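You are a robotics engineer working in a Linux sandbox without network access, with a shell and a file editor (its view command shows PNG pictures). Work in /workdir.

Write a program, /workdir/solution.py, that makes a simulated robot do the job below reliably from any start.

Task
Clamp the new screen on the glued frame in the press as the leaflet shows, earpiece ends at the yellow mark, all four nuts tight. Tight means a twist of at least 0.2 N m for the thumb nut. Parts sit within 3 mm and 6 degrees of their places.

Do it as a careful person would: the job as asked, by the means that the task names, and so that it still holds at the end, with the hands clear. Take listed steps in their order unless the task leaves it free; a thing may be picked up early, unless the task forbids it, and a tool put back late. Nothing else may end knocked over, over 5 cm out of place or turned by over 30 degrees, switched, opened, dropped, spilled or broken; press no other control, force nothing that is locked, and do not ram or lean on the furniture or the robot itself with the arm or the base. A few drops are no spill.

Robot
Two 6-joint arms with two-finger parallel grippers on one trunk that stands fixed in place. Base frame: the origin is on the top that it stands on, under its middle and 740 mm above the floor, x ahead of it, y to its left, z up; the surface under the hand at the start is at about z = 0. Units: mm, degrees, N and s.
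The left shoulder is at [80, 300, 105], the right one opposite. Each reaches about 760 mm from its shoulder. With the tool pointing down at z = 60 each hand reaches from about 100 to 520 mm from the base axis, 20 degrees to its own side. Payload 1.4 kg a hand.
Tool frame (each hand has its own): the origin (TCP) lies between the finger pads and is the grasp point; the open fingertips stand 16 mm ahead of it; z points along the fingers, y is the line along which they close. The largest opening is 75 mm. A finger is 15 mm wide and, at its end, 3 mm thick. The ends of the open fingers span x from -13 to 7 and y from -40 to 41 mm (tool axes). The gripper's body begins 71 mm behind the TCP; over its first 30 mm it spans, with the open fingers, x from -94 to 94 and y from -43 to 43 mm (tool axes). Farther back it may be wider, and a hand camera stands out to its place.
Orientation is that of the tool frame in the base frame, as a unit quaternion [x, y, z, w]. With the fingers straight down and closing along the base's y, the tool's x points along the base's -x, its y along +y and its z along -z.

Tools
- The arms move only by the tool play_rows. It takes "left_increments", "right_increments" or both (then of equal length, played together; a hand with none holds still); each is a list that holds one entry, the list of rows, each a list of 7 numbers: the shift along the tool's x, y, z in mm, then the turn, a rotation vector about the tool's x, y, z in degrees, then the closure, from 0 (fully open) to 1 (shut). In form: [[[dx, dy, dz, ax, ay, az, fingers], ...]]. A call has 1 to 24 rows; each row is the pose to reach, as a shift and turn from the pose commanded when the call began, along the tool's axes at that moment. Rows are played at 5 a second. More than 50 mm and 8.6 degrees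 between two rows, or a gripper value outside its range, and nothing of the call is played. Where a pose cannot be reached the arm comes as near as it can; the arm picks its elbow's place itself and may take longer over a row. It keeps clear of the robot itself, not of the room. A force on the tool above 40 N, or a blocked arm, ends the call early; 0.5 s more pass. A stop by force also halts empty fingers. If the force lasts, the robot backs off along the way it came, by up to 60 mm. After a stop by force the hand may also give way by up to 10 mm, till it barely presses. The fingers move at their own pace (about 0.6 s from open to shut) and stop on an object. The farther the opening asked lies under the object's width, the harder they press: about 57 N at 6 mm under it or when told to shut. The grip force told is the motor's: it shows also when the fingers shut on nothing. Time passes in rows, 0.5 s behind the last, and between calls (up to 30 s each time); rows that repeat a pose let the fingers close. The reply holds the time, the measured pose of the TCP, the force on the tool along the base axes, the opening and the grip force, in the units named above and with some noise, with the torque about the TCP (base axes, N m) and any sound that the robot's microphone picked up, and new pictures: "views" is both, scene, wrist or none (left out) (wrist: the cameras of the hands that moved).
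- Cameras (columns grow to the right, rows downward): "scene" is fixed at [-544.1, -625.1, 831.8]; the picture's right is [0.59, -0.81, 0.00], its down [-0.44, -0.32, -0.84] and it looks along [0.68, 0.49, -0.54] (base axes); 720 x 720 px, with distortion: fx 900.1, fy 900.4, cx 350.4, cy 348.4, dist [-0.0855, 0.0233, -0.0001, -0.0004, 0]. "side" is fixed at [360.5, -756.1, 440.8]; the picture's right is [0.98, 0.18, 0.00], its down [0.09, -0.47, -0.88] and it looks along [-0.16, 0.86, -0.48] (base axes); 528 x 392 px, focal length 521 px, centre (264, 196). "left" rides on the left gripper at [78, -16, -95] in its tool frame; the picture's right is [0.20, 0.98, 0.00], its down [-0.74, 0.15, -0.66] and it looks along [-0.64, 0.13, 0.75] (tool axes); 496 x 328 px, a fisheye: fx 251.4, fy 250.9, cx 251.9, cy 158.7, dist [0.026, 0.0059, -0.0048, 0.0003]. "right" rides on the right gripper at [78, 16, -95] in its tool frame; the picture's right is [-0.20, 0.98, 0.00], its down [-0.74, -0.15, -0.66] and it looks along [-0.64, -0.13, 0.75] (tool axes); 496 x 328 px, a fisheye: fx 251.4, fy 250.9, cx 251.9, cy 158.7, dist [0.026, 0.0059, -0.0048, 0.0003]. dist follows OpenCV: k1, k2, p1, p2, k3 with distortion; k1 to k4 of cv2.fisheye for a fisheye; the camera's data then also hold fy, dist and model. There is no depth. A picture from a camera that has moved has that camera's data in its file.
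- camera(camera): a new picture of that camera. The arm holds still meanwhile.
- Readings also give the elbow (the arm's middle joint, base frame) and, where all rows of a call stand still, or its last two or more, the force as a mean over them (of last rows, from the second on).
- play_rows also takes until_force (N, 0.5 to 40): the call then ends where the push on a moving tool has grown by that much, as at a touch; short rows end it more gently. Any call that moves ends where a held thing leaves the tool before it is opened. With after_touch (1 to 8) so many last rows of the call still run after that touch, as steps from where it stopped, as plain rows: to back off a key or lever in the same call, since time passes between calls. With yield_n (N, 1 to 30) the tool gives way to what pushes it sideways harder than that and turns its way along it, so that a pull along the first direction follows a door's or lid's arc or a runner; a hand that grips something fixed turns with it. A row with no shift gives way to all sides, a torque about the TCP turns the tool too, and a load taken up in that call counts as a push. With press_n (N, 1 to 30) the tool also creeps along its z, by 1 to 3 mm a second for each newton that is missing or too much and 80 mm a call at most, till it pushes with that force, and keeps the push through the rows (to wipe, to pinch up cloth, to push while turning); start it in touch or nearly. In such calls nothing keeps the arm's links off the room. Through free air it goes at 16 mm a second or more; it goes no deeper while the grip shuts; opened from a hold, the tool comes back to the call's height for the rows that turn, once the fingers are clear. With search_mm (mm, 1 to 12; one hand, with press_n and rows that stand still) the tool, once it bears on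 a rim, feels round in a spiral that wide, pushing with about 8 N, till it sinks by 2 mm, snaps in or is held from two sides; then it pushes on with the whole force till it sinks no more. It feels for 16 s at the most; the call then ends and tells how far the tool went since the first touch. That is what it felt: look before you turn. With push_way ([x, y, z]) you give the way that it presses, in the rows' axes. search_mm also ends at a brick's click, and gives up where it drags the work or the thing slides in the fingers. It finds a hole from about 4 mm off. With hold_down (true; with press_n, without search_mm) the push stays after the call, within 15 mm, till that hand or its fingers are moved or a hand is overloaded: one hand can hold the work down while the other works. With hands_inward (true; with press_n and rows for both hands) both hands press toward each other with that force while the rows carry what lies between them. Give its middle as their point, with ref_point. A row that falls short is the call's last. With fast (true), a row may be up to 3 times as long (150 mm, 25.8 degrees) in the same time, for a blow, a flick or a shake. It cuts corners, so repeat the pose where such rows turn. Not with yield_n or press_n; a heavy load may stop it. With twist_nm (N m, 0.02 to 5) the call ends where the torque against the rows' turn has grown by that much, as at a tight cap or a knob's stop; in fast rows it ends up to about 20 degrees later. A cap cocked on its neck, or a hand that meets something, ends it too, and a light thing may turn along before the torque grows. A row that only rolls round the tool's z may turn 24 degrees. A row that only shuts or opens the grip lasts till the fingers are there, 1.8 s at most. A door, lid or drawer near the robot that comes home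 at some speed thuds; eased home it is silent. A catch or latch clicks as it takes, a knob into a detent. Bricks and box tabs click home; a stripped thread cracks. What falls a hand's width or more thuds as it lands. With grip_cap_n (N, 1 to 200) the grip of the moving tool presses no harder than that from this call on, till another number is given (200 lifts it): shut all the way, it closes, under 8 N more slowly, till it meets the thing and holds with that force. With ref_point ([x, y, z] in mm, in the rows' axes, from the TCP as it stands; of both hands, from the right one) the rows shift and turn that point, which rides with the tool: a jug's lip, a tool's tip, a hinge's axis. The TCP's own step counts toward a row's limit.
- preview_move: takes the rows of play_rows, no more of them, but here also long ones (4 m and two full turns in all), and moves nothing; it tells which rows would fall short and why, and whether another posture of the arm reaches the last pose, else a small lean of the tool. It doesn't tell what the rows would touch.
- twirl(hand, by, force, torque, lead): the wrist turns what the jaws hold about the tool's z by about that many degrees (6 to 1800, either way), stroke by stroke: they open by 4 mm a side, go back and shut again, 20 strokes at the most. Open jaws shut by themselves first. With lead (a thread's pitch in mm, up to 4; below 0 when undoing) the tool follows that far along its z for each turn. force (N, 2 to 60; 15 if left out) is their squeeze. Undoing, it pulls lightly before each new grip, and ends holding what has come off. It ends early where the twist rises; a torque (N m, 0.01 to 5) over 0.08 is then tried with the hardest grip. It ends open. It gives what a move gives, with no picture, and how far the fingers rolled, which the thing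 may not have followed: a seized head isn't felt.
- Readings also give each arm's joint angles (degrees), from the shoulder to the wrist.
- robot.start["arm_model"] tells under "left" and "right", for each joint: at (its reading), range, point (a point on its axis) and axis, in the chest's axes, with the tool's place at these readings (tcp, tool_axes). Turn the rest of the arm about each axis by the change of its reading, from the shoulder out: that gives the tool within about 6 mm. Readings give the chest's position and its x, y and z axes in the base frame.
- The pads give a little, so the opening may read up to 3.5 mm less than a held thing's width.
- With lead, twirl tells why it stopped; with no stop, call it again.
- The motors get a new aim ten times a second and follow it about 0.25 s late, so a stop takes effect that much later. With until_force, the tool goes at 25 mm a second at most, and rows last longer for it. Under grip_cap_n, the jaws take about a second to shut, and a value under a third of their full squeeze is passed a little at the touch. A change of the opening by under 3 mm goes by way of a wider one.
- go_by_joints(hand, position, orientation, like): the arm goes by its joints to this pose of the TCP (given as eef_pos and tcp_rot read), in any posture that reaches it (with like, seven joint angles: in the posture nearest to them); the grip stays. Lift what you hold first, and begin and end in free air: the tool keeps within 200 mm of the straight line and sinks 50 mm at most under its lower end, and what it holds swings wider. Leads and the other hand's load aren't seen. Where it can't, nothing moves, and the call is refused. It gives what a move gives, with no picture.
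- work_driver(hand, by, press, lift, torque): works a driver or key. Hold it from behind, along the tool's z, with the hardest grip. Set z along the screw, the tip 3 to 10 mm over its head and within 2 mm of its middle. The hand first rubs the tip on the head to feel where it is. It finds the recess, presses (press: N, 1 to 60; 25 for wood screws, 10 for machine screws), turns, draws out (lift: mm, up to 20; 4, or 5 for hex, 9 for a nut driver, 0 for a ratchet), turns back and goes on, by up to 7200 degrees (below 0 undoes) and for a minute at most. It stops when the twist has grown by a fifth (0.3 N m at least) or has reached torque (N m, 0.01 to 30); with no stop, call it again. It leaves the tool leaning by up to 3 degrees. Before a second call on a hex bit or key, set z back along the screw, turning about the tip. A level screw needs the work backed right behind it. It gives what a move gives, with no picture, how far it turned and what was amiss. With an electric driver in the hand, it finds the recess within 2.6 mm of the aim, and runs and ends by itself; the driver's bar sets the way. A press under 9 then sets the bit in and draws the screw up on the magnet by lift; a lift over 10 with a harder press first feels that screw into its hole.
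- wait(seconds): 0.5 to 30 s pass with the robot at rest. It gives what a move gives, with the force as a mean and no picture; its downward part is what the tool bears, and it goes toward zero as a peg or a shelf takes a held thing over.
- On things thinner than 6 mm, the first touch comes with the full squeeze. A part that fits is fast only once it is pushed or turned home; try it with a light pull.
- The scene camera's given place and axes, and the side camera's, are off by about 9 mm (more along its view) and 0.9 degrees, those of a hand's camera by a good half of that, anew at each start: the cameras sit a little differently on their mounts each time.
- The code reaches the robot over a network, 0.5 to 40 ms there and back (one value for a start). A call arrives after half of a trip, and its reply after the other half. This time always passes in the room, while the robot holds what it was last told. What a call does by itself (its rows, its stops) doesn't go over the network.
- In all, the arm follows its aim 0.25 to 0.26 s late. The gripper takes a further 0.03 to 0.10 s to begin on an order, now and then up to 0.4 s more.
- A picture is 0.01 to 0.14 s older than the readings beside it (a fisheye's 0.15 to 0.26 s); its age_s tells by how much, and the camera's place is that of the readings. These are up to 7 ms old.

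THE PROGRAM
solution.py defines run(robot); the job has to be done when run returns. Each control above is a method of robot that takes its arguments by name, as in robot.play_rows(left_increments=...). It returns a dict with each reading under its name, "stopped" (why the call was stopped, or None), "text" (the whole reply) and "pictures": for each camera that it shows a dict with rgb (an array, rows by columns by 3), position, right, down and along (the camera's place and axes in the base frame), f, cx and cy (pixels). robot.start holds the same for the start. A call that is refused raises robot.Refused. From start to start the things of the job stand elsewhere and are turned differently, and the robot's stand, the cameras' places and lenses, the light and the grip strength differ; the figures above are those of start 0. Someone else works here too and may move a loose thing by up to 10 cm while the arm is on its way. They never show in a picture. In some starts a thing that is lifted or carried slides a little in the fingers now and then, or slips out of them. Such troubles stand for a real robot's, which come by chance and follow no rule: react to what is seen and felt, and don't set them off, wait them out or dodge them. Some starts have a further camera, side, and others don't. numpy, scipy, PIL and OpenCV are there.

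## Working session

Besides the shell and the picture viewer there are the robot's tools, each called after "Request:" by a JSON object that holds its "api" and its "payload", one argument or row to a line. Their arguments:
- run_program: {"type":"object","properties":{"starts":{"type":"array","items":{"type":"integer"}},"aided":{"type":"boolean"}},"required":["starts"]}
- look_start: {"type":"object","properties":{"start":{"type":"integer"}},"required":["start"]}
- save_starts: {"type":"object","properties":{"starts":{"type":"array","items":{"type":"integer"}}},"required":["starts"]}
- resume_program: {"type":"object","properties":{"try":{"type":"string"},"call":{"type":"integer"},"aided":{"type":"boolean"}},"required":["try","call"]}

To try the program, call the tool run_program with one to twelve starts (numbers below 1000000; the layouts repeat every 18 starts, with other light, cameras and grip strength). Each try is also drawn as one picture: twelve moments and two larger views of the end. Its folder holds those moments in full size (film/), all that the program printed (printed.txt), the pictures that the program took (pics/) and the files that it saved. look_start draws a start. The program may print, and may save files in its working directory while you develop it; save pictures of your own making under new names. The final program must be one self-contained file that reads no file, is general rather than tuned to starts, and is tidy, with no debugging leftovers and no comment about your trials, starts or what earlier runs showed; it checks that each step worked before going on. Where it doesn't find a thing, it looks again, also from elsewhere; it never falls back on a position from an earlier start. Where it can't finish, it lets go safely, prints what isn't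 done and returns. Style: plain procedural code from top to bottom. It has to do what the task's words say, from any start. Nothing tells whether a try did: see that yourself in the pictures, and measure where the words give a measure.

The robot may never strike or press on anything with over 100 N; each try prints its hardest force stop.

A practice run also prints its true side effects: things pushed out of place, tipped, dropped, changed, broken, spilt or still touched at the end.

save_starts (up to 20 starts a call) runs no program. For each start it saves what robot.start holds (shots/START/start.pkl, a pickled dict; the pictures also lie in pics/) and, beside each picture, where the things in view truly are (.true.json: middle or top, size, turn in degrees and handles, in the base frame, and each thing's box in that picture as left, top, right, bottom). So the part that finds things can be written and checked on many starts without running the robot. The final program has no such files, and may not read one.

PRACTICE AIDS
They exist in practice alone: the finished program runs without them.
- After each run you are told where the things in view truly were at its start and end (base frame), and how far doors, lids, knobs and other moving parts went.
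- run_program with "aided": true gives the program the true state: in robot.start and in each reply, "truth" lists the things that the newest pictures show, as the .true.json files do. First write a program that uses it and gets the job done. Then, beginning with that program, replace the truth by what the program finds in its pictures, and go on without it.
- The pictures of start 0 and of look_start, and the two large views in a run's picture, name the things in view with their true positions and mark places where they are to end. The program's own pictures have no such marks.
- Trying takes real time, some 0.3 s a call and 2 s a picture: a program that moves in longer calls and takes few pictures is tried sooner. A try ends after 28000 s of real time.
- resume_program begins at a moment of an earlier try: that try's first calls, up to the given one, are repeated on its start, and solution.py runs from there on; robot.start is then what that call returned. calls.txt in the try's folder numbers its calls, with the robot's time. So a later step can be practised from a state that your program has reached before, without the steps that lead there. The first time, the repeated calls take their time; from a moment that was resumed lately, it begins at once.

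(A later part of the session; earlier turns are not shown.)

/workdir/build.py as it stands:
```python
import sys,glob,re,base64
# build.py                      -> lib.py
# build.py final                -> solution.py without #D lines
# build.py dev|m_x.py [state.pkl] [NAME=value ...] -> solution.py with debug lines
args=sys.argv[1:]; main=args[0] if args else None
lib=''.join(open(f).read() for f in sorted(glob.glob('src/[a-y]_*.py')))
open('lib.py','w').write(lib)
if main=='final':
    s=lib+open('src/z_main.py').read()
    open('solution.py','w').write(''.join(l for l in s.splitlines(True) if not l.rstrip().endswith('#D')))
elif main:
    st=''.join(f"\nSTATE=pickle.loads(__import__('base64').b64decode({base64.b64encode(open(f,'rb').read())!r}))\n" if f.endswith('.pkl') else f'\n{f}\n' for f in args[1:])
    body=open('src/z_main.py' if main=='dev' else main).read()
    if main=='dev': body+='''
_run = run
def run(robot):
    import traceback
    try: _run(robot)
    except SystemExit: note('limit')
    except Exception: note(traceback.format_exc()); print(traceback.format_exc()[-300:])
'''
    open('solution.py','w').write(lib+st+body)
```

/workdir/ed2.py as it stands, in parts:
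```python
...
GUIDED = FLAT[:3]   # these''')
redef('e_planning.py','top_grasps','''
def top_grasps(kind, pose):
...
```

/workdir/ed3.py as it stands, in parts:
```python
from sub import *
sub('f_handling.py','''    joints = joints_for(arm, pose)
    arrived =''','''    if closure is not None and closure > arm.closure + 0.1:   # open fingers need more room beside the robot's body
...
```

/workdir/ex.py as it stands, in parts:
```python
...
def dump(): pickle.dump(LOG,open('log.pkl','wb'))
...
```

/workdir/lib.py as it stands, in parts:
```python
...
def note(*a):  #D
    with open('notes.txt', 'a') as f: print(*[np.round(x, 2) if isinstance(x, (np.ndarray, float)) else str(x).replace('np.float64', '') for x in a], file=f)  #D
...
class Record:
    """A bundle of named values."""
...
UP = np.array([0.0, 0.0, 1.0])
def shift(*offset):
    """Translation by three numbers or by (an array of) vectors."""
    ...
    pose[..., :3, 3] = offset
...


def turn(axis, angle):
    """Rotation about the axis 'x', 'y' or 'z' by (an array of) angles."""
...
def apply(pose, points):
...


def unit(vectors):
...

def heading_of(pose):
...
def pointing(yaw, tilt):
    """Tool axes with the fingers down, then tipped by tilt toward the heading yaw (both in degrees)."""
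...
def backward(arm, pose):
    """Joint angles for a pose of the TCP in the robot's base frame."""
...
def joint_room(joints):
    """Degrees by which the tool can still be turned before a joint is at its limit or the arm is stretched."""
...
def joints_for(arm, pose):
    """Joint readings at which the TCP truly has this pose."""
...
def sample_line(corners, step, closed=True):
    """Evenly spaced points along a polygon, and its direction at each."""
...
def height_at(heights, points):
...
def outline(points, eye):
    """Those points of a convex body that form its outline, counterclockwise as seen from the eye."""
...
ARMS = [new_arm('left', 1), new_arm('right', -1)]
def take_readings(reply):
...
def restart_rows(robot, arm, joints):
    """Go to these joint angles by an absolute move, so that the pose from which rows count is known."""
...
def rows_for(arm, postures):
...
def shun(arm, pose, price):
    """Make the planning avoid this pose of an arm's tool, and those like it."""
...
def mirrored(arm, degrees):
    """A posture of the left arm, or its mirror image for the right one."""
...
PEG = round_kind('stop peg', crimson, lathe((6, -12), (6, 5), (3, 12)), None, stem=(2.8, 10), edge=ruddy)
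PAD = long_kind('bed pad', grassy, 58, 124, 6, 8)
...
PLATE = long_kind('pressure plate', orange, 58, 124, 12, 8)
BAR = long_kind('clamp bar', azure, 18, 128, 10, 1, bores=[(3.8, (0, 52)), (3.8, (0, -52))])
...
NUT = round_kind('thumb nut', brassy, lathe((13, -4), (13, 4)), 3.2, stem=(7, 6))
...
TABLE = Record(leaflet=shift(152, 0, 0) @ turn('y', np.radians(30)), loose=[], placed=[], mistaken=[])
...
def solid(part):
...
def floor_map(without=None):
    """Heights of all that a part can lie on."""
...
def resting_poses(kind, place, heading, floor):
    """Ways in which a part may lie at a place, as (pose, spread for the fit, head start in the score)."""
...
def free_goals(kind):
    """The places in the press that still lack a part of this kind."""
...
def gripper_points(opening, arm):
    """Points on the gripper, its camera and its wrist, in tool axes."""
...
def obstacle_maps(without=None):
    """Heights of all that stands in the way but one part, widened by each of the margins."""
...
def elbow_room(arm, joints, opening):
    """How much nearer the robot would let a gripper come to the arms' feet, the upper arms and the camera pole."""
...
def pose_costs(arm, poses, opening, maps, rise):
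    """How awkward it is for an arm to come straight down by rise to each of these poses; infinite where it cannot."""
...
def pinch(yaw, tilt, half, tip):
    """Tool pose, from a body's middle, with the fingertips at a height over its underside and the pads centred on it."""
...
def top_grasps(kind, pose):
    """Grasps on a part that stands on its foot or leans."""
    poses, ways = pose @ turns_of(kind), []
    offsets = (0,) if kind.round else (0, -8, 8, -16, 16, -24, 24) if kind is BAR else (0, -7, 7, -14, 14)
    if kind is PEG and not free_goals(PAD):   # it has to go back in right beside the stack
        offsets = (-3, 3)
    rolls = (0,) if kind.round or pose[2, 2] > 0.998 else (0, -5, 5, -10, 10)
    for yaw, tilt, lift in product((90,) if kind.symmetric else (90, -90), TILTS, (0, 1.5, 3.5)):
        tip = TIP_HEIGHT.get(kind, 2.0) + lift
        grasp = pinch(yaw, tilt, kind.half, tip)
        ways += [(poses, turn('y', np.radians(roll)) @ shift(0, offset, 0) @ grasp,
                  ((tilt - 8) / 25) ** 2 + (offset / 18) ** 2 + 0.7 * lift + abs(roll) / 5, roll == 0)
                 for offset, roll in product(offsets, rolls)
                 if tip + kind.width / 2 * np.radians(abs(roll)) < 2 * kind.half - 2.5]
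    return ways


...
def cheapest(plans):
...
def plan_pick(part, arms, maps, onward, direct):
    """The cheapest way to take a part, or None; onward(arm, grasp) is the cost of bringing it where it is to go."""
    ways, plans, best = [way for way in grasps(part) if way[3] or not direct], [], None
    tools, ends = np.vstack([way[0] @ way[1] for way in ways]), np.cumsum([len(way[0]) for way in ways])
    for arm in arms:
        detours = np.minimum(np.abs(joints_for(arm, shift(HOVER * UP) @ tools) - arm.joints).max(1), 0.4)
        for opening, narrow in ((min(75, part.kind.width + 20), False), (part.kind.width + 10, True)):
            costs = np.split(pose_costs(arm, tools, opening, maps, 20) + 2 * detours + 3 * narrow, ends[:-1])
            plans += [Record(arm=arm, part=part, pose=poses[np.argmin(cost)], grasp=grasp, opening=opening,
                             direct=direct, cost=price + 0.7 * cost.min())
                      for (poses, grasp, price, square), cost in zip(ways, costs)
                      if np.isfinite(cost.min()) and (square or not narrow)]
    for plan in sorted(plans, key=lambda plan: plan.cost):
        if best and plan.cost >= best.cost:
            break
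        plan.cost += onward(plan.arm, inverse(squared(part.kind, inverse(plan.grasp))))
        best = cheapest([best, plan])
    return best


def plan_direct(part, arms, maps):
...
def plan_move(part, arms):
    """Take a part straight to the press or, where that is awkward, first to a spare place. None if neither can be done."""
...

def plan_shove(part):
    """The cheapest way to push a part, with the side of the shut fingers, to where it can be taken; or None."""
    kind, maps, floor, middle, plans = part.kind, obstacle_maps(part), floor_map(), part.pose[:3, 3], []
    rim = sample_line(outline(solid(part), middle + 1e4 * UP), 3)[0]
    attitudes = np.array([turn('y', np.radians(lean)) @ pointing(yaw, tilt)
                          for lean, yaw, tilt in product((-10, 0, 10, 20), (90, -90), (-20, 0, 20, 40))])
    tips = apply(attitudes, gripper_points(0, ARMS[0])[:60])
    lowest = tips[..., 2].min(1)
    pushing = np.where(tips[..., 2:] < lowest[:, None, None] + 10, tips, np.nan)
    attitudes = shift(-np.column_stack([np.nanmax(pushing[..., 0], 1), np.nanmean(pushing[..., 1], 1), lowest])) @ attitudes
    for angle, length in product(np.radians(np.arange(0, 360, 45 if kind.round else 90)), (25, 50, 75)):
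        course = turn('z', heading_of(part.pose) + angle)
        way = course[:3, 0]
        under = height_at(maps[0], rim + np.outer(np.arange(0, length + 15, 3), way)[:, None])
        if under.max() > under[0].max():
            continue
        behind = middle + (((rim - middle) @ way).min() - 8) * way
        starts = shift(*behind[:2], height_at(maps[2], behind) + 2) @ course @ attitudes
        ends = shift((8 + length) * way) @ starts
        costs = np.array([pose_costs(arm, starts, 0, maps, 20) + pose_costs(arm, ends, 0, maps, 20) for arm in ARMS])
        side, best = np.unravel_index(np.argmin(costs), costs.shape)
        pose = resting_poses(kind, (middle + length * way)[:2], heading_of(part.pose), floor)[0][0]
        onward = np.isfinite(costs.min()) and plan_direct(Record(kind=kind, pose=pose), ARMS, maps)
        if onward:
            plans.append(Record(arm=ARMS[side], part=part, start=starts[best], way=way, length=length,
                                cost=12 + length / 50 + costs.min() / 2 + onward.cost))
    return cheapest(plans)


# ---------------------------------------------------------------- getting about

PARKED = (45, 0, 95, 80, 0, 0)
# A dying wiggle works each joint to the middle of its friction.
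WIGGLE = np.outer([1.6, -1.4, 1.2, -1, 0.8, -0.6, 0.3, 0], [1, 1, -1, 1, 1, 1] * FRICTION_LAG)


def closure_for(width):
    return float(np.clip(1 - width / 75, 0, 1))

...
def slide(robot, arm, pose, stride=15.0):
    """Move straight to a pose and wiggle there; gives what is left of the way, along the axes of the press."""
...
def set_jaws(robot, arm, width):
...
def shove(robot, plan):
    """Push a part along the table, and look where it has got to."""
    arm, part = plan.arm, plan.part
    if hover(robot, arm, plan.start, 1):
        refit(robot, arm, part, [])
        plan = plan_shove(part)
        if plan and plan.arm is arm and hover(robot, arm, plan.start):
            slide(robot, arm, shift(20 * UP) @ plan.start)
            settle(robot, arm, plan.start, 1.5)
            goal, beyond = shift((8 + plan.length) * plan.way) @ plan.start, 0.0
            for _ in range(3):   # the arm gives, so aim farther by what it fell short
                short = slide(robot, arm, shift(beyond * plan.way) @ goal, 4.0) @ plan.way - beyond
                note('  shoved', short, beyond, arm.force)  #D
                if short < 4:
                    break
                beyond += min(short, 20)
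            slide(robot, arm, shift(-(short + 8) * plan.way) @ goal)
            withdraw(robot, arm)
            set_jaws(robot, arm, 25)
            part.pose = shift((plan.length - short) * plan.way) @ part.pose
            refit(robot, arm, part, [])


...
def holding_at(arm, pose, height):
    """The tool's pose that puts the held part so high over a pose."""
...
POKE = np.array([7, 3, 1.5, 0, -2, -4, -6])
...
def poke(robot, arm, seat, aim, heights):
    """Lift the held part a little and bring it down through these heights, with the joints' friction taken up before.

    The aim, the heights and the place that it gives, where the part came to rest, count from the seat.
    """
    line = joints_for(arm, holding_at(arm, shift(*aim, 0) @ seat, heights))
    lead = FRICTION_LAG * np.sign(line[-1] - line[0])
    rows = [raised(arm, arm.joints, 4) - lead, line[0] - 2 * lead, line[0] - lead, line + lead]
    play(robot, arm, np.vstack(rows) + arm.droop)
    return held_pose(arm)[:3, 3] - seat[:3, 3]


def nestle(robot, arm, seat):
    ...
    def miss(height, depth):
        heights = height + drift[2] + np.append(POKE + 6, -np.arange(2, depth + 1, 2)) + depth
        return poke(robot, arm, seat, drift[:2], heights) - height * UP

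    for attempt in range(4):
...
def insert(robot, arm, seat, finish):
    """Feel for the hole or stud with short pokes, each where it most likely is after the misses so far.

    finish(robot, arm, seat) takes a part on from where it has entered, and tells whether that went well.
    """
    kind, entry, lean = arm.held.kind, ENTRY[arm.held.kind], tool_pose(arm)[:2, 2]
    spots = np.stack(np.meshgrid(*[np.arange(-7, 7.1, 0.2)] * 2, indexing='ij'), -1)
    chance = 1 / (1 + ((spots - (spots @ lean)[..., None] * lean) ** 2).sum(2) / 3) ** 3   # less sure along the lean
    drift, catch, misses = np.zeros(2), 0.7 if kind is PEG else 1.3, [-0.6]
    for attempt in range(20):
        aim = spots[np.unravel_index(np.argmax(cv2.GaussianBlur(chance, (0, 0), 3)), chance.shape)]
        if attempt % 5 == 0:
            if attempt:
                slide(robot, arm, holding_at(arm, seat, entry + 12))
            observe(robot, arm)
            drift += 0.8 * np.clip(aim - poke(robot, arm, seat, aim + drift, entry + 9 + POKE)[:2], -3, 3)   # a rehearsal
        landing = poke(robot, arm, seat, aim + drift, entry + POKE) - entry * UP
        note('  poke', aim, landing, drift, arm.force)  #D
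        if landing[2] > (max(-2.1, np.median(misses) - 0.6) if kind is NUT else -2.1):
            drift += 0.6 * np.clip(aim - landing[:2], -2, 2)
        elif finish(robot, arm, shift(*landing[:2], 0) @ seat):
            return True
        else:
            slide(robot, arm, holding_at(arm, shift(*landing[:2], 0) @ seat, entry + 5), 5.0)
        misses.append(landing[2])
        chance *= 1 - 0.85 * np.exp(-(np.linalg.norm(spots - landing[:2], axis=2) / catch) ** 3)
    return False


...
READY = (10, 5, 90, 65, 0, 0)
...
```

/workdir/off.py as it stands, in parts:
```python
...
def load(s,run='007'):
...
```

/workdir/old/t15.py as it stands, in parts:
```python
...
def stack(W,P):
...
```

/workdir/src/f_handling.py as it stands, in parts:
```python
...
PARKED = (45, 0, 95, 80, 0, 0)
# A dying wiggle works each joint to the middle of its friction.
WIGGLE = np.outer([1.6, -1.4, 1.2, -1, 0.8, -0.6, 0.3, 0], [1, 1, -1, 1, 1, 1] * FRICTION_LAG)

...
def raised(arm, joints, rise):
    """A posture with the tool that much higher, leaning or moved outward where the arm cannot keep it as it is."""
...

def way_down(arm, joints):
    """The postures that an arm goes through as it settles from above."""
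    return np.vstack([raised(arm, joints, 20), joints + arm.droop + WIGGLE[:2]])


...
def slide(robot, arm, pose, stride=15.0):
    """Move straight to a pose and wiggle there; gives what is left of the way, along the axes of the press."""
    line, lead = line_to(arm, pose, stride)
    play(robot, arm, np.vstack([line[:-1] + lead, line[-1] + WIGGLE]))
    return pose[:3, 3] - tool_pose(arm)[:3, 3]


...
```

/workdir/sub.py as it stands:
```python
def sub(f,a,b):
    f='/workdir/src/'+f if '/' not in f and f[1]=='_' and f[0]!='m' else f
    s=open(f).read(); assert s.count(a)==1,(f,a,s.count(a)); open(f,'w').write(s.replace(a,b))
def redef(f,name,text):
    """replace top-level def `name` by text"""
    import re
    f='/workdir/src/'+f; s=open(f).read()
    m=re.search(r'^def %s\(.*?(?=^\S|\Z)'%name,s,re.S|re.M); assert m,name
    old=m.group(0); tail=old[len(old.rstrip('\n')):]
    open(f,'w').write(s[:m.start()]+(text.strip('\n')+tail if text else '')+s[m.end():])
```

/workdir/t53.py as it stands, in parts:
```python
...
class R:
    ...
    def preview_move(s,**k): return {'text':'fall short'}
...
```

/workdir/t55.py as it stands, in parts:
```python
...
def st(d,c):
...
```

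```bash
cd /workdir && for i in 4 9; do grep -v 'bearings\|settle\|travel\|pushed' runs/021_start$i/notes.txt | awk '/^stop peg/{if(n>20)print b; b=""; n=0} /^  poke/{n++} {b=b"\n"$0}' | cut -c1-130 | sed 's/\] \[[^]]*\]$/]/' ; done
```

```text
stop peg right [   7.76 -424.79   22.  ] 1.0 True 2.67
  close fit [ 0.32 -1.52  0.  ] ((0.83), (0.77), (1.0))
  grip 10.5 [-0.4  0.2 -0.5] 32.0 tilt 28.0 True 2.19
  held 37 44 0.66 [-0.27  0.04 -0.05 -0.09 -0.09  0.05] slid 0.69 [ 0.37  0.11 -1.02 -0.05 -3.18  0.03] 
  goal [ 35.5 -52.   36. ] 1.47
  held 36 44 0.73 [ 0.13 -0.11 -0.05  0.03 -0.03 -0.02] slid 0.73 [ 0.95 -0.03 -1.22  0.04 -2.22 -0.02] 
  held 35 43 0.71 [ 0.09 -0.12 -0.29  0.04  0.04 -0.03] slid 0.71 [ 0.14 -0.11 -0.37  0.04  0.76 -0.03] 
  poke [0. 0.] [-0.28  1.02 -1.48] [ 0.94 -1.43]
  poke [ 0.  -0.2] [-0.24 -0.59 -1.42] [ 1.11 -2.04]
  poke [0.4 0.2] [ 0.9   0.02 -2.06] [ 1.25 -1.8 ]
  poke [-0.4  0. ] [ 0.05 -0.52 -1.53] [ 0.95 -1.69]
  poke [-0.6  0.2] [-0.4   0.4  -1.77] [ 0.68 -1.38]
  held 38 43 0.78 [ 0.13 -0.14 -0.07  0.04 -0.04 -0.03] slid 0.75 [ 0.22 -0.14 -0.22  0.04 -0.87 -0.03] 
  poke [0.8 1. ] [ 0.72  0.51 -1.59] [ 0.73 -1.93]
  poke [-1.2 -0.6] [-0.15 -1.56 -1.38] [ 0.78 -1.63]
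  poke [-1.2 -0.4] [-1.34 -0.11 -1.23] [ 0.15 -1.06]
  poke [0.8 1.4] [ 0.14  1.38 -1.33] [ 0.23 -1.23]
  poke [-1.2 -1. ] [-1.44 -0.26 -1.3 ] [ 0.63 -1.22]
  held 35 42 0.73 [ 0.05 -0.09  0.    0.05 -0.06 -0.03] slid 0.73 [ 0.72 -0.   -0.97  0.06 -2.66 -0.03] 
  poke [1.4 1. ] [ 1.17  1.11 -1.56] [ 0.97 -1.67]
  poke [ 1.  -0.8] [ 2.15 -0.14 -1.01] [ 1.11 -1.73]
  poke [-1.2 -1.4] [-0.62 -2.45 -0.72] [ 0.42 -2.13]
  poke [ 0.8 -1. ] [-0.23 -1.43 -0.91] [ 0.07 -1.5 ]
  poke [ 1.  -0.8] [ 0.86 -0.07 -1.32] [ 0.69 -1.24]
  held 37 43 0.78 [ 0.02 -0.15  0.03  0.04 -0.07 -0.03] slid 0.79 [ 0.3  -0.13 -0.39  0.06 -1.93 -0.04] 
  poke [-1.4 -1.2] [-1.06 -0.61 -1.51] [ 1.02 -1.24]
  poke [ 1.  -1.2] [ 0.92 -0.89 -1.5 ] [ 0.82 -1.59]
  poke [-1.2  1. ] [-0.82 -0.12 -1.27] [ 0.87 -1.78]
  poke [-1.6 -1.4] [-1.3  -0.71 -1.67] [ 0.64 -1.1 ]
  poke [-1.2  1.2] [-2.    0.63 -1.51] [ 0.46 -1.52]
  goal [ 35.5 -52.   36. ] 1.89
  held 40 43 0.81 [-0.01 -0.2  -0.01 -0.   -0.13 -0.01] slid 0.81 [ 0.85 -0.05 -1.3   0.04 -5.96 -0.02] 
  held 40 43 0.74 [ 0.04 -0.18 -0.08 -0.02 -0.11  0.  ] slid 0.75 [ 0.28 -0.15 -0.48 -0.   -2.91 -0.01] 
  poke [0. 0.] [-0.54  0.44 -1.59] [ 0.43 -0.7 ]
  poke [ 0.2 -0.2] [ 0.11  1.13 -2.32] [ 0.75 -0.96]
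  sits [0.41 0.29 0.35] [-1.11  0.8   0.09] 0.87 80 1.0
== call 244 t 467.5 04:17:10 cpu 42

stop peg right [-180.94 -394.74   22.  ] 1.0 True 2.25
  close fit [0.37 1.72 0.  ] ((0.88), (0.95), (1.0))
  grip 10.8 [-0.1  0.3 -0.8] 32.0 tilt 21.0 True 1.74
  held 38 45 0.73 [ 0.4  -0.18 -0.97  0.03  0.33 -0.01] slid 0.76 [ 1.07 -0.09 -1.86  0.04  2.56 -0.02] 
  goal [ 35.5 -52.   36. ] 1.42
  held 42 48 0.74 [ 0.38 -0.12 -0.58 -0.02  0.14  0.  ] slid 0.77 [ 1.3   0.01 -1.81  0.01 -0.39 -0.  ] 
  held 38 48 0.66 [ 0.34 -0.08 -0.27  0.05  0.09 -0.02] slid 0.67 [ 0.39 -0.06 -0.21  0.02  3.19 -0.02] 
  poke [0. 0.] [ 0.74  1.24 -1.63] [ 0.77 -0.53]
  poke [0. 0.] [0.23 1.17 0.36] [ 0.32 -1.27]
  poke [ 0.  -0.2] [ 0.   -0.75  0.11] [ 0.19 -1.97]
  poke [-0.2  0. ] [-0.38 -0.68 -0.88] [ 0.18 -1.64]
  poke [0.  0.2] [-0.18  1.2   0.75] [ 0.29 -1.24]
  held 42 47 0.73 [ 0.17 -0.08 -0.26 -0.02  0.01  0.  ] slid 0.74 [ 0.48 -0.02 -0.75 -0.02 -0.88  0.01] 
  poke [0.4 0. ] [-0.04 -1.37 -0.88] [-1.33 -1.98]
  poke [0.4 0. ] [ 0.36 -0.24  0.8 ] [-1.06 -1.16]
  poke [-0.8  0.2] [-1.45 -0.6  -1.58] [-1.04 -1.02]
  poke [-0.6  0.4] [-1.15  0.01 -1.48] [-0.65 -0.54]
  poke [0.8 0.2] [0.69 1.5  0.63] [-0.32 -0.31]
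  held 40 48 0.72 [ 0.16  0.01 -0.22  0.04  0.1  -0.01] slid 0.73 [ 0.1  -0.    0.07 -0.02  3.2   0.01] 
  poke [1. 0.] [ 0.59 -0.11 -1.78] [ 0.53 -1.03]
  poke [-0.4  0.4] [-0.01  0.37 -1.97] [ 0.77 -0.96]
  poke [1.4 0. ] [ 1.12  0.2  -0.39] [ 0.54 -0.95]
  poke [-1.   0.8] [ 0.1   1.03 -0.12] [ 0.71 -1.06]
  poke [-1.2  0.8] [-0.8  0.5 -0.6] [ 0.05 -1.2 ]
  held 40 48 0.67 [ 0.12 -0.01 -0.12 -0.02 -0.02  0.01] slid 0.68 [ 0.87  0.09 -1.28 -0.01 -2.05  0.01] 
  poke [ 1.2 -1. ] [ 2.69 -0.62  1.11] [ 1.59 -1.36]
  poke [ 1.2 -1. ] [ 2.27 -0.76 -1.08] [ 0.69 -1.59]
  poke [ 1. -1.] [ 1.18 -2.21 -1.13] [ 0.05 -1.74]
  poke [ 1.2 -0.8] [ 0.59 -0.87 -0.28] [-0.06 -1.01]
  poke [-1.2 -1.4] [-0.52 -1.22 -1.15] [ 0.31 -0.97]
  goal [ 35.5 -52.   36. ] 6.48
  held 39 48 0.77 [ 0.11  0.13 -0.15 -0.06  0.05  0.04] slid 0.79 [ 0.32  0.16 -0.43 -0.05  0.01  0.03] 
  held 35 48 0.62 [-0.03  0.11 -0.    0.06  0.03 -0.01] slid 0.63 [ 0.17  0.14 -0.29  0.05  0.06 -0.01] 
  poke [0. 0.] [ 0.21  0.51 -1.93] [0.5  0.31]
  poke [-0.2 -0.4] [-0.88 -0.42 -1.09] [0.37 0.  ]
  poke [ 0.2 -0.4] [-0.08  0.25 -4.5 ] [0.78 0.01]
  sits [ 0.82  0.02 -0.01] [-0.93  0.87  0.13] 0.93 89 0.99
== call 254 t 497.0 04:16:44 cpu 54
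```

```bash
cd /workdir && export OMP_NUM_THREADS=1 && cat > ed4.py <<'E'
from sub import *
sub('f_handling.py','holding_at(arm, shift(*aim, 0) @ seat, heights)','holding_at(arm, shift(aim) @ seat, heights)')
sub('f_handling.py','''        heights = height + drift[2] + np.append(POKE + 6, -np.arange(2, depth + 1, 2)) + depth
        return poke(robot, arm, seat, drift[:2], heights) - height * UP
''','''        heights = height + depth + np.append(POKE + 6, -np.arange(2, depth + 1, 2))
        return poke(robot, arm, seat, drift, heights) - height * UP
''')
sub('f_handling.py','''    drift, catch, misses = np.zeros(2), 0.7 if kind is PEG else 1.3, [-0.6]
    for attempt in range(20):
        aim = spots[np.unravel_index(np.argmax(cv2.GaussianBlur(chance, (0, 0), 3)), chance.shape)]
''','''    drift, catch, misses = np.zeros(3), 0.7 if kind is PEG else 1.3, [-0.6]
    for attempt in range(20):
        aim = np.append(spots[np.unravel_index(np.argmax(cv2.GaussianBlur(chance, (0, 0), 3)), chance.shape)], 0)
''')
sub('f_handling.py','''            drift += 0.8 * np.clip(aim - poke(robot, arm, seat, aim + drift, entry + 9 + POKE)[:2], -3, 3)   # a rehearsal
''','''            rehearsal = poke(robot, arm, seat, aim + drift, entry + 9 + POKE) - (entry + 3) * UP
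            drift += 0.8 * np.clip(aim - rehearsal, -3, 3)
            drift[2] = min(drift[2], -0.25 * attempt)
            note('  rehearsed', rehearsal)  #D
''')
sub('f_handling.py','''        if landing[2] > (max(-2.1, np.median(misses) - 0.6) if kind is NUT else -2.1):
            drift += 0.6 * np.clip(aim - landing[:2], -2, 2)
        elif finish(robot, arm, shift(*landing[:2], 0) @ seat):
            return True
        else:
            slide(robot, arm, holding_at(arm, shift(*landing[:2], 0) @ seat, entry + 5), 5.0)
''','''        if landing[2] < (max(-2.1, np.median(misses) - 0.6) if kind is NUT else -2.1):
            if finish(robot, arm, shift(*landing[:2], 0) @ seat):
                return True
            slide(robot, arm, holding_at(arm, shift(*landing[:2], 0) @ seat, entry + 5), 5.0)
        drift[:2] += 0.6 * np.clip(aim - landing, -2, 2)[:2]
''')
sub('e_planning.py','''        for opening, narrow in ((min(75, part.kind.width + 20), False), (part.kind.width + 10, True)):
            costs = np.split(pose_costs(arm, tools, opening, maps, 20) + 2 * detours + 3 * narrow, ends[:-1])
''','''        for gap, narrow in ((20, 0), (10, 3), (5, 7)):
            opening = min(75, part.kind.width + gap)
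            costs = np.split(pose_costs(arm, tools, opening, maps, 20) + 2 * detours + narrow, ends[:-1])
''')
redef('e_planning.py','plan_shove','''
def plan_shove(part):
    """The cheapest way to push a part, with the side of the shut fingers, to where it can be taken; or None.

    A peg that stands is tipped over instead.
    """
    kind, maps, floor, middle, plans = part.kind, obstacle_maps(part), floor_map(), part.pose[:3, 3], []
    rim, tipped = sample_line(outline(solid(part), middle + 1e4 * UP), 3)[0], kind is PEG and part.pose[2, 2] > 0.9
    attitudes = np.array([turn('y', np.radians(lean)) @ pointing(yaw, tilt)
                          for lean, yaw, tilt in product((-10, 0, 10, 20), (90, -90), (-30, -15, 0, 20, 40))])
    tips = apply(attitudes, gripper_points(0, ARMS[0])[:60])
    lowest = tips[..., 2].min(1)
    pushing = np.where(tips[..., 2:] < lowest[:, None, None] + 10, tips, np.nan)
    attitudes = shift(-np.column_stack([np.nanmax(pushing[..., 0], 1), np.nanmean(pushing[..., 1], 1), lowest])) @ attitudes
    angles = np.radians(np.arange(0, 360, 20 if tipped else 45 if kind.round else 90))
    for angle, length in product(angles, (9,) if tipped else (25, 50, 75, 100)):
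        course = turn('z', heading_of(part.pose) + angle)
        way = course[:3, 0]
        under = height_at(maps[0], rim + np.outer(np.arange(0, 40 if tipped else length + 15, 3), way)[:, None])
        behind = middle + (((rim - middle) @ way).min() - 8) * way
        height = middle[2] - 2 if tipped else height_at(maps[2], behind) + 2
        if under.max() > under[0].max() or height > solid(part)[:, 2].max() - 3.5:
            continue
        starts = shift(*behind[:2], height) @ course @ attitudes
        ends = shift((8 + length) * way) @ starts
        costs = np.array([pose_costs(arm, starts, 0, maps, 20) + pose_costs(arm, ends, 0, maps, 20) for arm in ARMS])
        side, best = np.unravel_index(np.argmin(costs), costs.shape)
        if tipped:
            pose = shift(middle + PEG.foot * way - (PEG.foot - PEG.width / 2) * UP) @ course @ turn('y', np.pi / 2)
        else:
            pose = resting_poses(kind, (middle + length * way)[:2], heading_of(part.pose), floor)[0][0]
        onward = np.isfinite(costs.min()) and plan_direct(Record(kind=kind, pose=pose), ARMS, maps)
        if 'TRACE' in globals(): print(way, length, costs.min(1), onward and (onward.arm.name, onward.cost))  #D
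        if onward:
            plans.append(Record(arm=ARMS[side], part=part, start=starts[best], way=way, length=length, pose=pose,
                                cost=12 + length / 50 + costs.min() / 2 + onward.cost))
    return cheapest(plans)
''')
sub('f_handling.py','''            part.pose = shift((plan.length - short) * plan.way) @ part.pose
''','''            shun(arm, plan.start, 4)   # should the part need another push, then rather a different one
            part.pose = shift(-short * plan.way) @ plan.pose
''')
E
python ed4.py && python build.py && cat > t94.py <<'E'
from t55 import *
import lib,time
lib.TRACE=1
st('020_start14',236)
p=[p for p in TABLE.loose if p.kind is PEG][0]
for a in ARMS: a.shunned=[]
t=time.time(); pl=plan_shove(p); print(pl and (pl.arm.name,pl.way,pl.length,pl.cost),time.time()-t)
st('021_start2',329)
p=[p for p in TABLE.loose if p.kind is PLATE][0]
pl=plan_move(p,ARMS); print(pl and (pl.arm.name,pl.opening,pl.cost))
pl=plan_shove(p); print(pl and (pl.arm.name,pl.way,pl.length,pl.cost))
E
python t94.py
```

```text
[ 1. -0.  0.] 9 [inf inf] False
[0.94 0.34 0.  ] 9 [inf inf] False
[0.77 0.64 0.  ] 9 [inf inf] False
[0.5  0.86 0.  ] 9 [inf inf] False
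[0.18 0.98 0.  ] 9 [  inf 25.08] ('left', np.float64(25.916485172063354))
[-0.17  0.99  0.  ] 9 [  inf 14.71] None
[-0.5   0.87  0.  ] 9 [  inf 11.06] None
[-0.76  0.64  0.  ] 9 [ inf 12.1] None
[-0.94  0.34  0.  ] 9 [  inf 13.78] None
[-1.  0.  0.] 9 [ inf 11.9] None
[-0.94 -0.34  0.  ] 9 [ inf 14.7] None
[-0.77 -0.64  0.  ] 9 [  inf 19.66] None
[-0.5  -0.86  0.  ] 9 [  inf 15.43] None
[-0.18 -0.98  0.  ] 9 [  inf 13.08] None
[ 0.17 -0.99  0.  ] 9 [  inf 15.71] None
[ 0.5  -0.87  0.  ] 9 [  inf 24.78] None
[ 0.76 -0.64  0.  ] 9 [inf inf] False
[ 0.94 -0.34  0.  ] 9 [inf inf] False
('right', array([0.18, 0.98, 0.  ]), 9, np.float64(50.637448633094905)) 0.8038487434387207
('right', 63, np.float64(10.04527333883242))
[0. 1. 0.] 25 [inf 0.4] ('right', np.float64(10.068965869780795))
[0. 1. 0.] 50 [ inf 0.42] ('right', np.float64(10.09748815840487))
[0. 1. 0.] 75 [ inf 0.45] ('right', np.float64(10.130565540938997))
[0. 1. 0.] 100 [ inf 0.49] ('right', np.float64(10.167904879799758))
[-0. -1.  0.] 25 [4.79 0.71] ('right', np.float64(9.735855210996789))
[-0. -1.  0.] 50 [ inf 0.67] ('right', np.float64(9.627902125656476))
[-0. -1.  0.] 75 [ inf 0.63] ('right', np.float64(4.566067161170187))
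[-0. -1.  0.] 100 [inf 0.6] ('right', np.float64(3.2130311346122387))
('right', array([-0., -1.,  0.]), 100, np.float64(17.514286481435448))
```

```bash
cd /workdir && export OMP_NUM_THREADS=1 && cp lib.py solution.py && cat >> solution.py <<'E'

def run(robot):
    import re
    take_readings(robot.start); out=[]
    for arm in ARMS:
        restart_rows(robot, arm, mirrored(arm, PARKED)); set_jaws(robot, arm, 17)
    for arm in ARMS:
        restart_rows(robot, arm, mirrored(arm, READY))
        for tilt in (-34,-20,0,20,35,50):
            for yaw in range(0,360,15):
                G=turn('z',np.radians(yaw))@pinch(0,tilt,PEG.half,7.5)
                q=backward(arm,np.array([shift(x,-210,z)@G for x,z in ((170,120),(170,22),(130,22),(80,22))]))
                if joint_room(q[:3]).min()<1 or not np.isfinite(q).all(): continue
                path=np.vstack([np.linspace(arm.command,q[0],8)[1:],q[1:]])
                rows=rows_for(arm,path)
                for earlier, turning in zip(rows[:, 3:6], rows[1:, 3:6]):
                    if np.linalg.norm(turning - earlier) > 180: turning -= 360 * unit(turning)
                try: text=robot.preview_move(**{arm.name+'_increments':[rows.tolist()]})['text']
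                except robot.Refused as e: text='REFUSED '+str(e)
                out.append((arm.name,tilt,yaw,text))
        restart_rows(robot, arm, mirrored(arm, PARKED))
    pickle.dump(out,open('probe.pkl','wb'))
E
```

```text
(no output)
```

Request:
{"api": "run_program", "payload": {
  "starts": [14],
  "aided": true
}}

```text
start 14: the program ran to its end; ended at 11 s after 84 calls; force stops 0; side effects: none; picture: runs/022_start14/film.png
truly, at the start (base frame, mm): bed pad middle [430.0, 255.0, 18.0], turned -90.0 degrees; glued frame middle [340.0, 255.0, 19.0], turned -90.0 degrees; new screen middle [250.0, 255.0, 17.0], turned -90.0 degrees; pressure plate middle [495.0, -208.0, 12.0], turned 4.0 degrees; stop peg middle [282.0, -104.0, 25.0], turned 50.0 degrees; stop peg middle [198.0, -318.0, 17.0], turned 28.0 degrees; stop peg middle [147.0, -304.0, 17.0], turned 82.0 degrees; stop peg middle [154.0, -177.0, 17.0], turned -148.0 degrees; stop peg middle [410.0, -296.0, 25.0], turned -23.0 degrees; stop peg middle [108.0, -210.0, 17.0], turned 131.0 degrees; clamp bar middle [309.0, 347.0, 13.0], turned -94.0 degrees; clamp bar middle [152.0, 252.0, 5.0], turned -22.0 degrees; nylon spacer middle [156.0, 62.0, 5.0], turned -58.0 degrees; nylon spacer middle [411.0, -384.0, 5.0], turned 154.0 degrees; nylon spacer middle [286.0, -164.0, 13.0], turned -113.0 degrees; nylon spacer middle [325.0, -263.0, 13.0], turned 125.0 degrees
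truly, at the end (base frame, mm): bed pad middle [430.0, 255.0, 18.0], turned -90.0 degrees; glued frame middle [340.0, 255.0, 19.0], turned -90.0 degrees; new screen middle [250.0, 255.0, 17.0], turned -90.0 degrees; pressure plate middle [495.0, -208.0, 12.0], turned 4.0 degrees; stop peg middle [282.0, -104.0, 25.0], turned 50.0 degrees; stop peg middle [198.0, -318.0, 17.0], turned 28.0 degrees; stop peg middle [147.0, -304.0, 17.0], turned 82.0 degrees; stop peg middle [154.0, -177.0, 17.0], turned -148.0 degrees; stop peg middle [410.0, -296.0, 25.0], turned -23.0 degrees; stop peg middle [108.0, -210.0, 17.0], turned 131.0 degrees; clamp bar middle [309.0, 347.0, 13.0], turned -94.0 degrees; clamp bar middle [152.0, 252.0, 5.0], turned -22.0 degrees; nylon spacer middle [156.0, 62.0, 5.0], turned -58.0 degrees; nylon spacer middle [411.0, -384.0, 5.0], turned 154.0 degrees; nylon spacer middle [286.0, -164.0, 13.0], turned -113.0 degrees; nylon spacer middle [325.0, -263.0, 13.0], turned 125.0 degrees
```

```bash
cd /workdir && export OMP_NUM_THREADS=1 && cat > t95.py <<'E'
from lib import *
import re
out=pickle.load(open('runs/022_start14/probe.pkl','rb')); print(out[0][3][:500])
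cur=None
for name,tilt,yaw,text in out:
    arm=[a for a in ARMS if a.name==name][0]; G=turn('z',np.radians(yaw))@pinch(0,tilt,PEG.half,7.5)
    xs=np.arange(170,60,-1.); e=elbow_room(arm,backward(arm,shift(np.stack([xs,-210+0*xs,22+0*xs],1))@G),17); xm=xs[np.argmax(e<0)] if (e<0).any() else 60
    m=re.findall(r'row (\d+): ([^;]*); short by ([\d.]+)',text)
    if (name,tilt)!=cur: print(); print(name,tilt,end=': '); cur=(name,tilt)
    print(f"{yaw}[{xm:.0f}|"+(','.join(f"r{r}{'b' if 'body' in w else 'j'}{float(s):.0f}" for r,w,s in m[:2]) or 'ok')+']',end=' ')
E
python t95.py
```

```text
left hand would fall short: row 8, 9, 10 (row 8: the arm would meet the robot's body; short by 33.0 mm and 0.0 degrees; no clear posture reaches the last pose from here)

left -34: 165[170|r8b33] 
left 35: 240[118|r10b42] 255[120|r10b41] 270[122|r10b39] 285[124|r10b39] 300[126|r10b47] 315[130|r9b6] 330[138|r9b11] 
left 50: 225[112|r10b33] 240[115|r10b36] 255[118|r10b37] 270[121|r10b37] 285[124|r10b38] 300[127|r10b47] 315[145|r9b16] 330[159|r9b27] 345[170|r8j61] 
right -34: 150[170|r8b33] 165[170|r8b33] 180[170|r8b98] 195[170|r7b12] 255[170|r7b6] 270[164|r9b34] 285[142|r9b18] 
right -20: 120[126|r10b48] 135[152|r9b10] 150[170|r8b6] 165[170|r8b9] 180[170|r8b81] 255[170|r8b86] 270[170|r9b40] 285[152|r9b20] 300[131|r9b5] 315[118|r10b44] 
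right 0: 0[115|r10b34] 15[115|r10b31] 30[170|r8b3] 45[170|r8b40] 60[170|r8b33] 75[168|r8b10] 90[144|r9b17] 105[124|r10b45] 120[125|r10b46] 135[125|r9b5] 150[150|r9b14] 165[167|r9b16] 285[155|r9b17] 300[140|r10b50] 315[124|r10b47] 330[118|r10b47] 345[117|r10b43] 
right 20: 0[129|r9b12] 15[131|r9b4] 30[170|r8b60] 45[170|r8b84] 60[170|r8b75] 75[170|r8b30] 90[139|r9b20] 105[129|r9b5] 120[125|r10b52] 315[128|r10b50] 330[123|r10b51] 345[124|r9b13] 
right 35: 0[142|r9b29] 15[170|r8b34] 30[170|r8b91] 45[170|r7b21] 60[170|r7b5] 75[170|r8b57] 90[144|r9b27] 105[137|r9b17] 345[141|r9b23] 
right 50: 15[170|r8b87] 30[170|r7b22] 60[170|r7b33] 75[170|r8b98] 
```

```bash
cd /workdir && export OMP_NUM_THREADS=1 && cat > ed5.py <<'E'
from sub import *
sub('e_planning.py','''    offsets = (0,) if kind.round else (0, -8, 8, -16, 16, -24, 24) if kind is BAR else (0, -7, 7, -14, 14)
    if kind is PEG and not free_goals(PAD):   # it has to go back in right beside the stack
        offsets = (-3, 3)
''','''    offsets = (0, -4.5, 4.5) if kind is PEG else (0,) if kind.round else (0, -8, 8, -16, 16, -24, 24) if kind is BAR else (0, -7, 7, -14, 14)
''')
sub('e_planning.py','(offset / 18) ** 2 + 0.7 * lift','(offset / (2 if kind is PEG else 18)) ** 2 + 0.7 * lift')
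sub('e_planning.py','''np.nanmean(pushing[..., 1], 1), lowest])) @ attitudes
''','''np.nanmean(pushing[..., 1], 1), lowest])) @ attitudes
    attitudes = np.vstack([shift(0, aside, 0) @ attitudes for aside in ((0, -5, 5) if tipped else (0,))])
''')
E
python ed5.py && python build.py && cat > t94.py <<'E'
from t55 import *
import lib,time
st('020_start14',236)
p=[p for p in TABLE.loose if p.kind is PEG][0]
for a in ARMS: a.shunned=[]
t=time.time(); pl=plan_move(p,ARMS); print(pl and (pl.arm.name,pl.opening,pl.direct,pl.cost,pl.grasp[:3,3],elbow_room(pl.arm,joints_for(pl.arm,(pl.pose@pl.grasp)[None]),pl.opening)),time.time()-t)
lib.TRACE=1
t=time.time(); pl=plan_shove(p); print(pl and (pl.arm.name,pl.way,pl.length,pl.cost),time.time()-t)
E
python t94.py | grep -v 'None\|False$'
```

```text
('right', np.float64(32.0), True, np.float64(16.875572183953423), array([-0.  ,  2.38,  8.92]), array([-0.1])) 11.843737363815308
[0.18 0.98 0.  ] 9 [  inf 13.39] ('left', np.float64(25.916485172063354))
('right', array([0.18, 0.98, 0.  ]), 9, np.float64(44.78919175602651)) 1.1351618766784668
```

```bash
cd /workdir && export OMP_NUM_THREADS=1 && cat > ed6.py <<'E'
from sub import *
sub('f_handling.py','''# A dying wiggle works each joint to the middle of its friction.
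WIGGLE''','''WIGGLE''')
sub('f_handling.py','''def way_down(arm, joints):
    """The postures that an arm goes through as it settles from above."""
    return np.vstack([raised(arm, joints, 20), joints + arm.droop + WIGGLE[:2]])
''','''def wiggle(arm, joints):
    """A dying wiggle, which works each joint to the middle of its friction; a small one near the robot's body."""
    return joints + WIGGLE * np.clip(elbow_room(arm, joints[None], 75 * (1 - arm.closure)) / 8, 0.15, 1)


def way_down(arm, joints):
    """The postures that an arm goes through as it settles from above."""
    return np.vstack([raised(arm, joints, 20), wiggle(arm, joints + arm.droop)[:2]])
''')
sub('f_handling.py','line[-1] + WIGGLE]','wiggle(arm, line[-1])]')
sub('f_handling.py',"elbow_room(arm, joints[None], 75 * (1 - arm.closure))","elbow_room(arm, joints[None], arm.opening)")
E
python ed6.py && python build.py && python build.py dev && python names.py
```

```text
UNDEFINED STATE run
unused []
```

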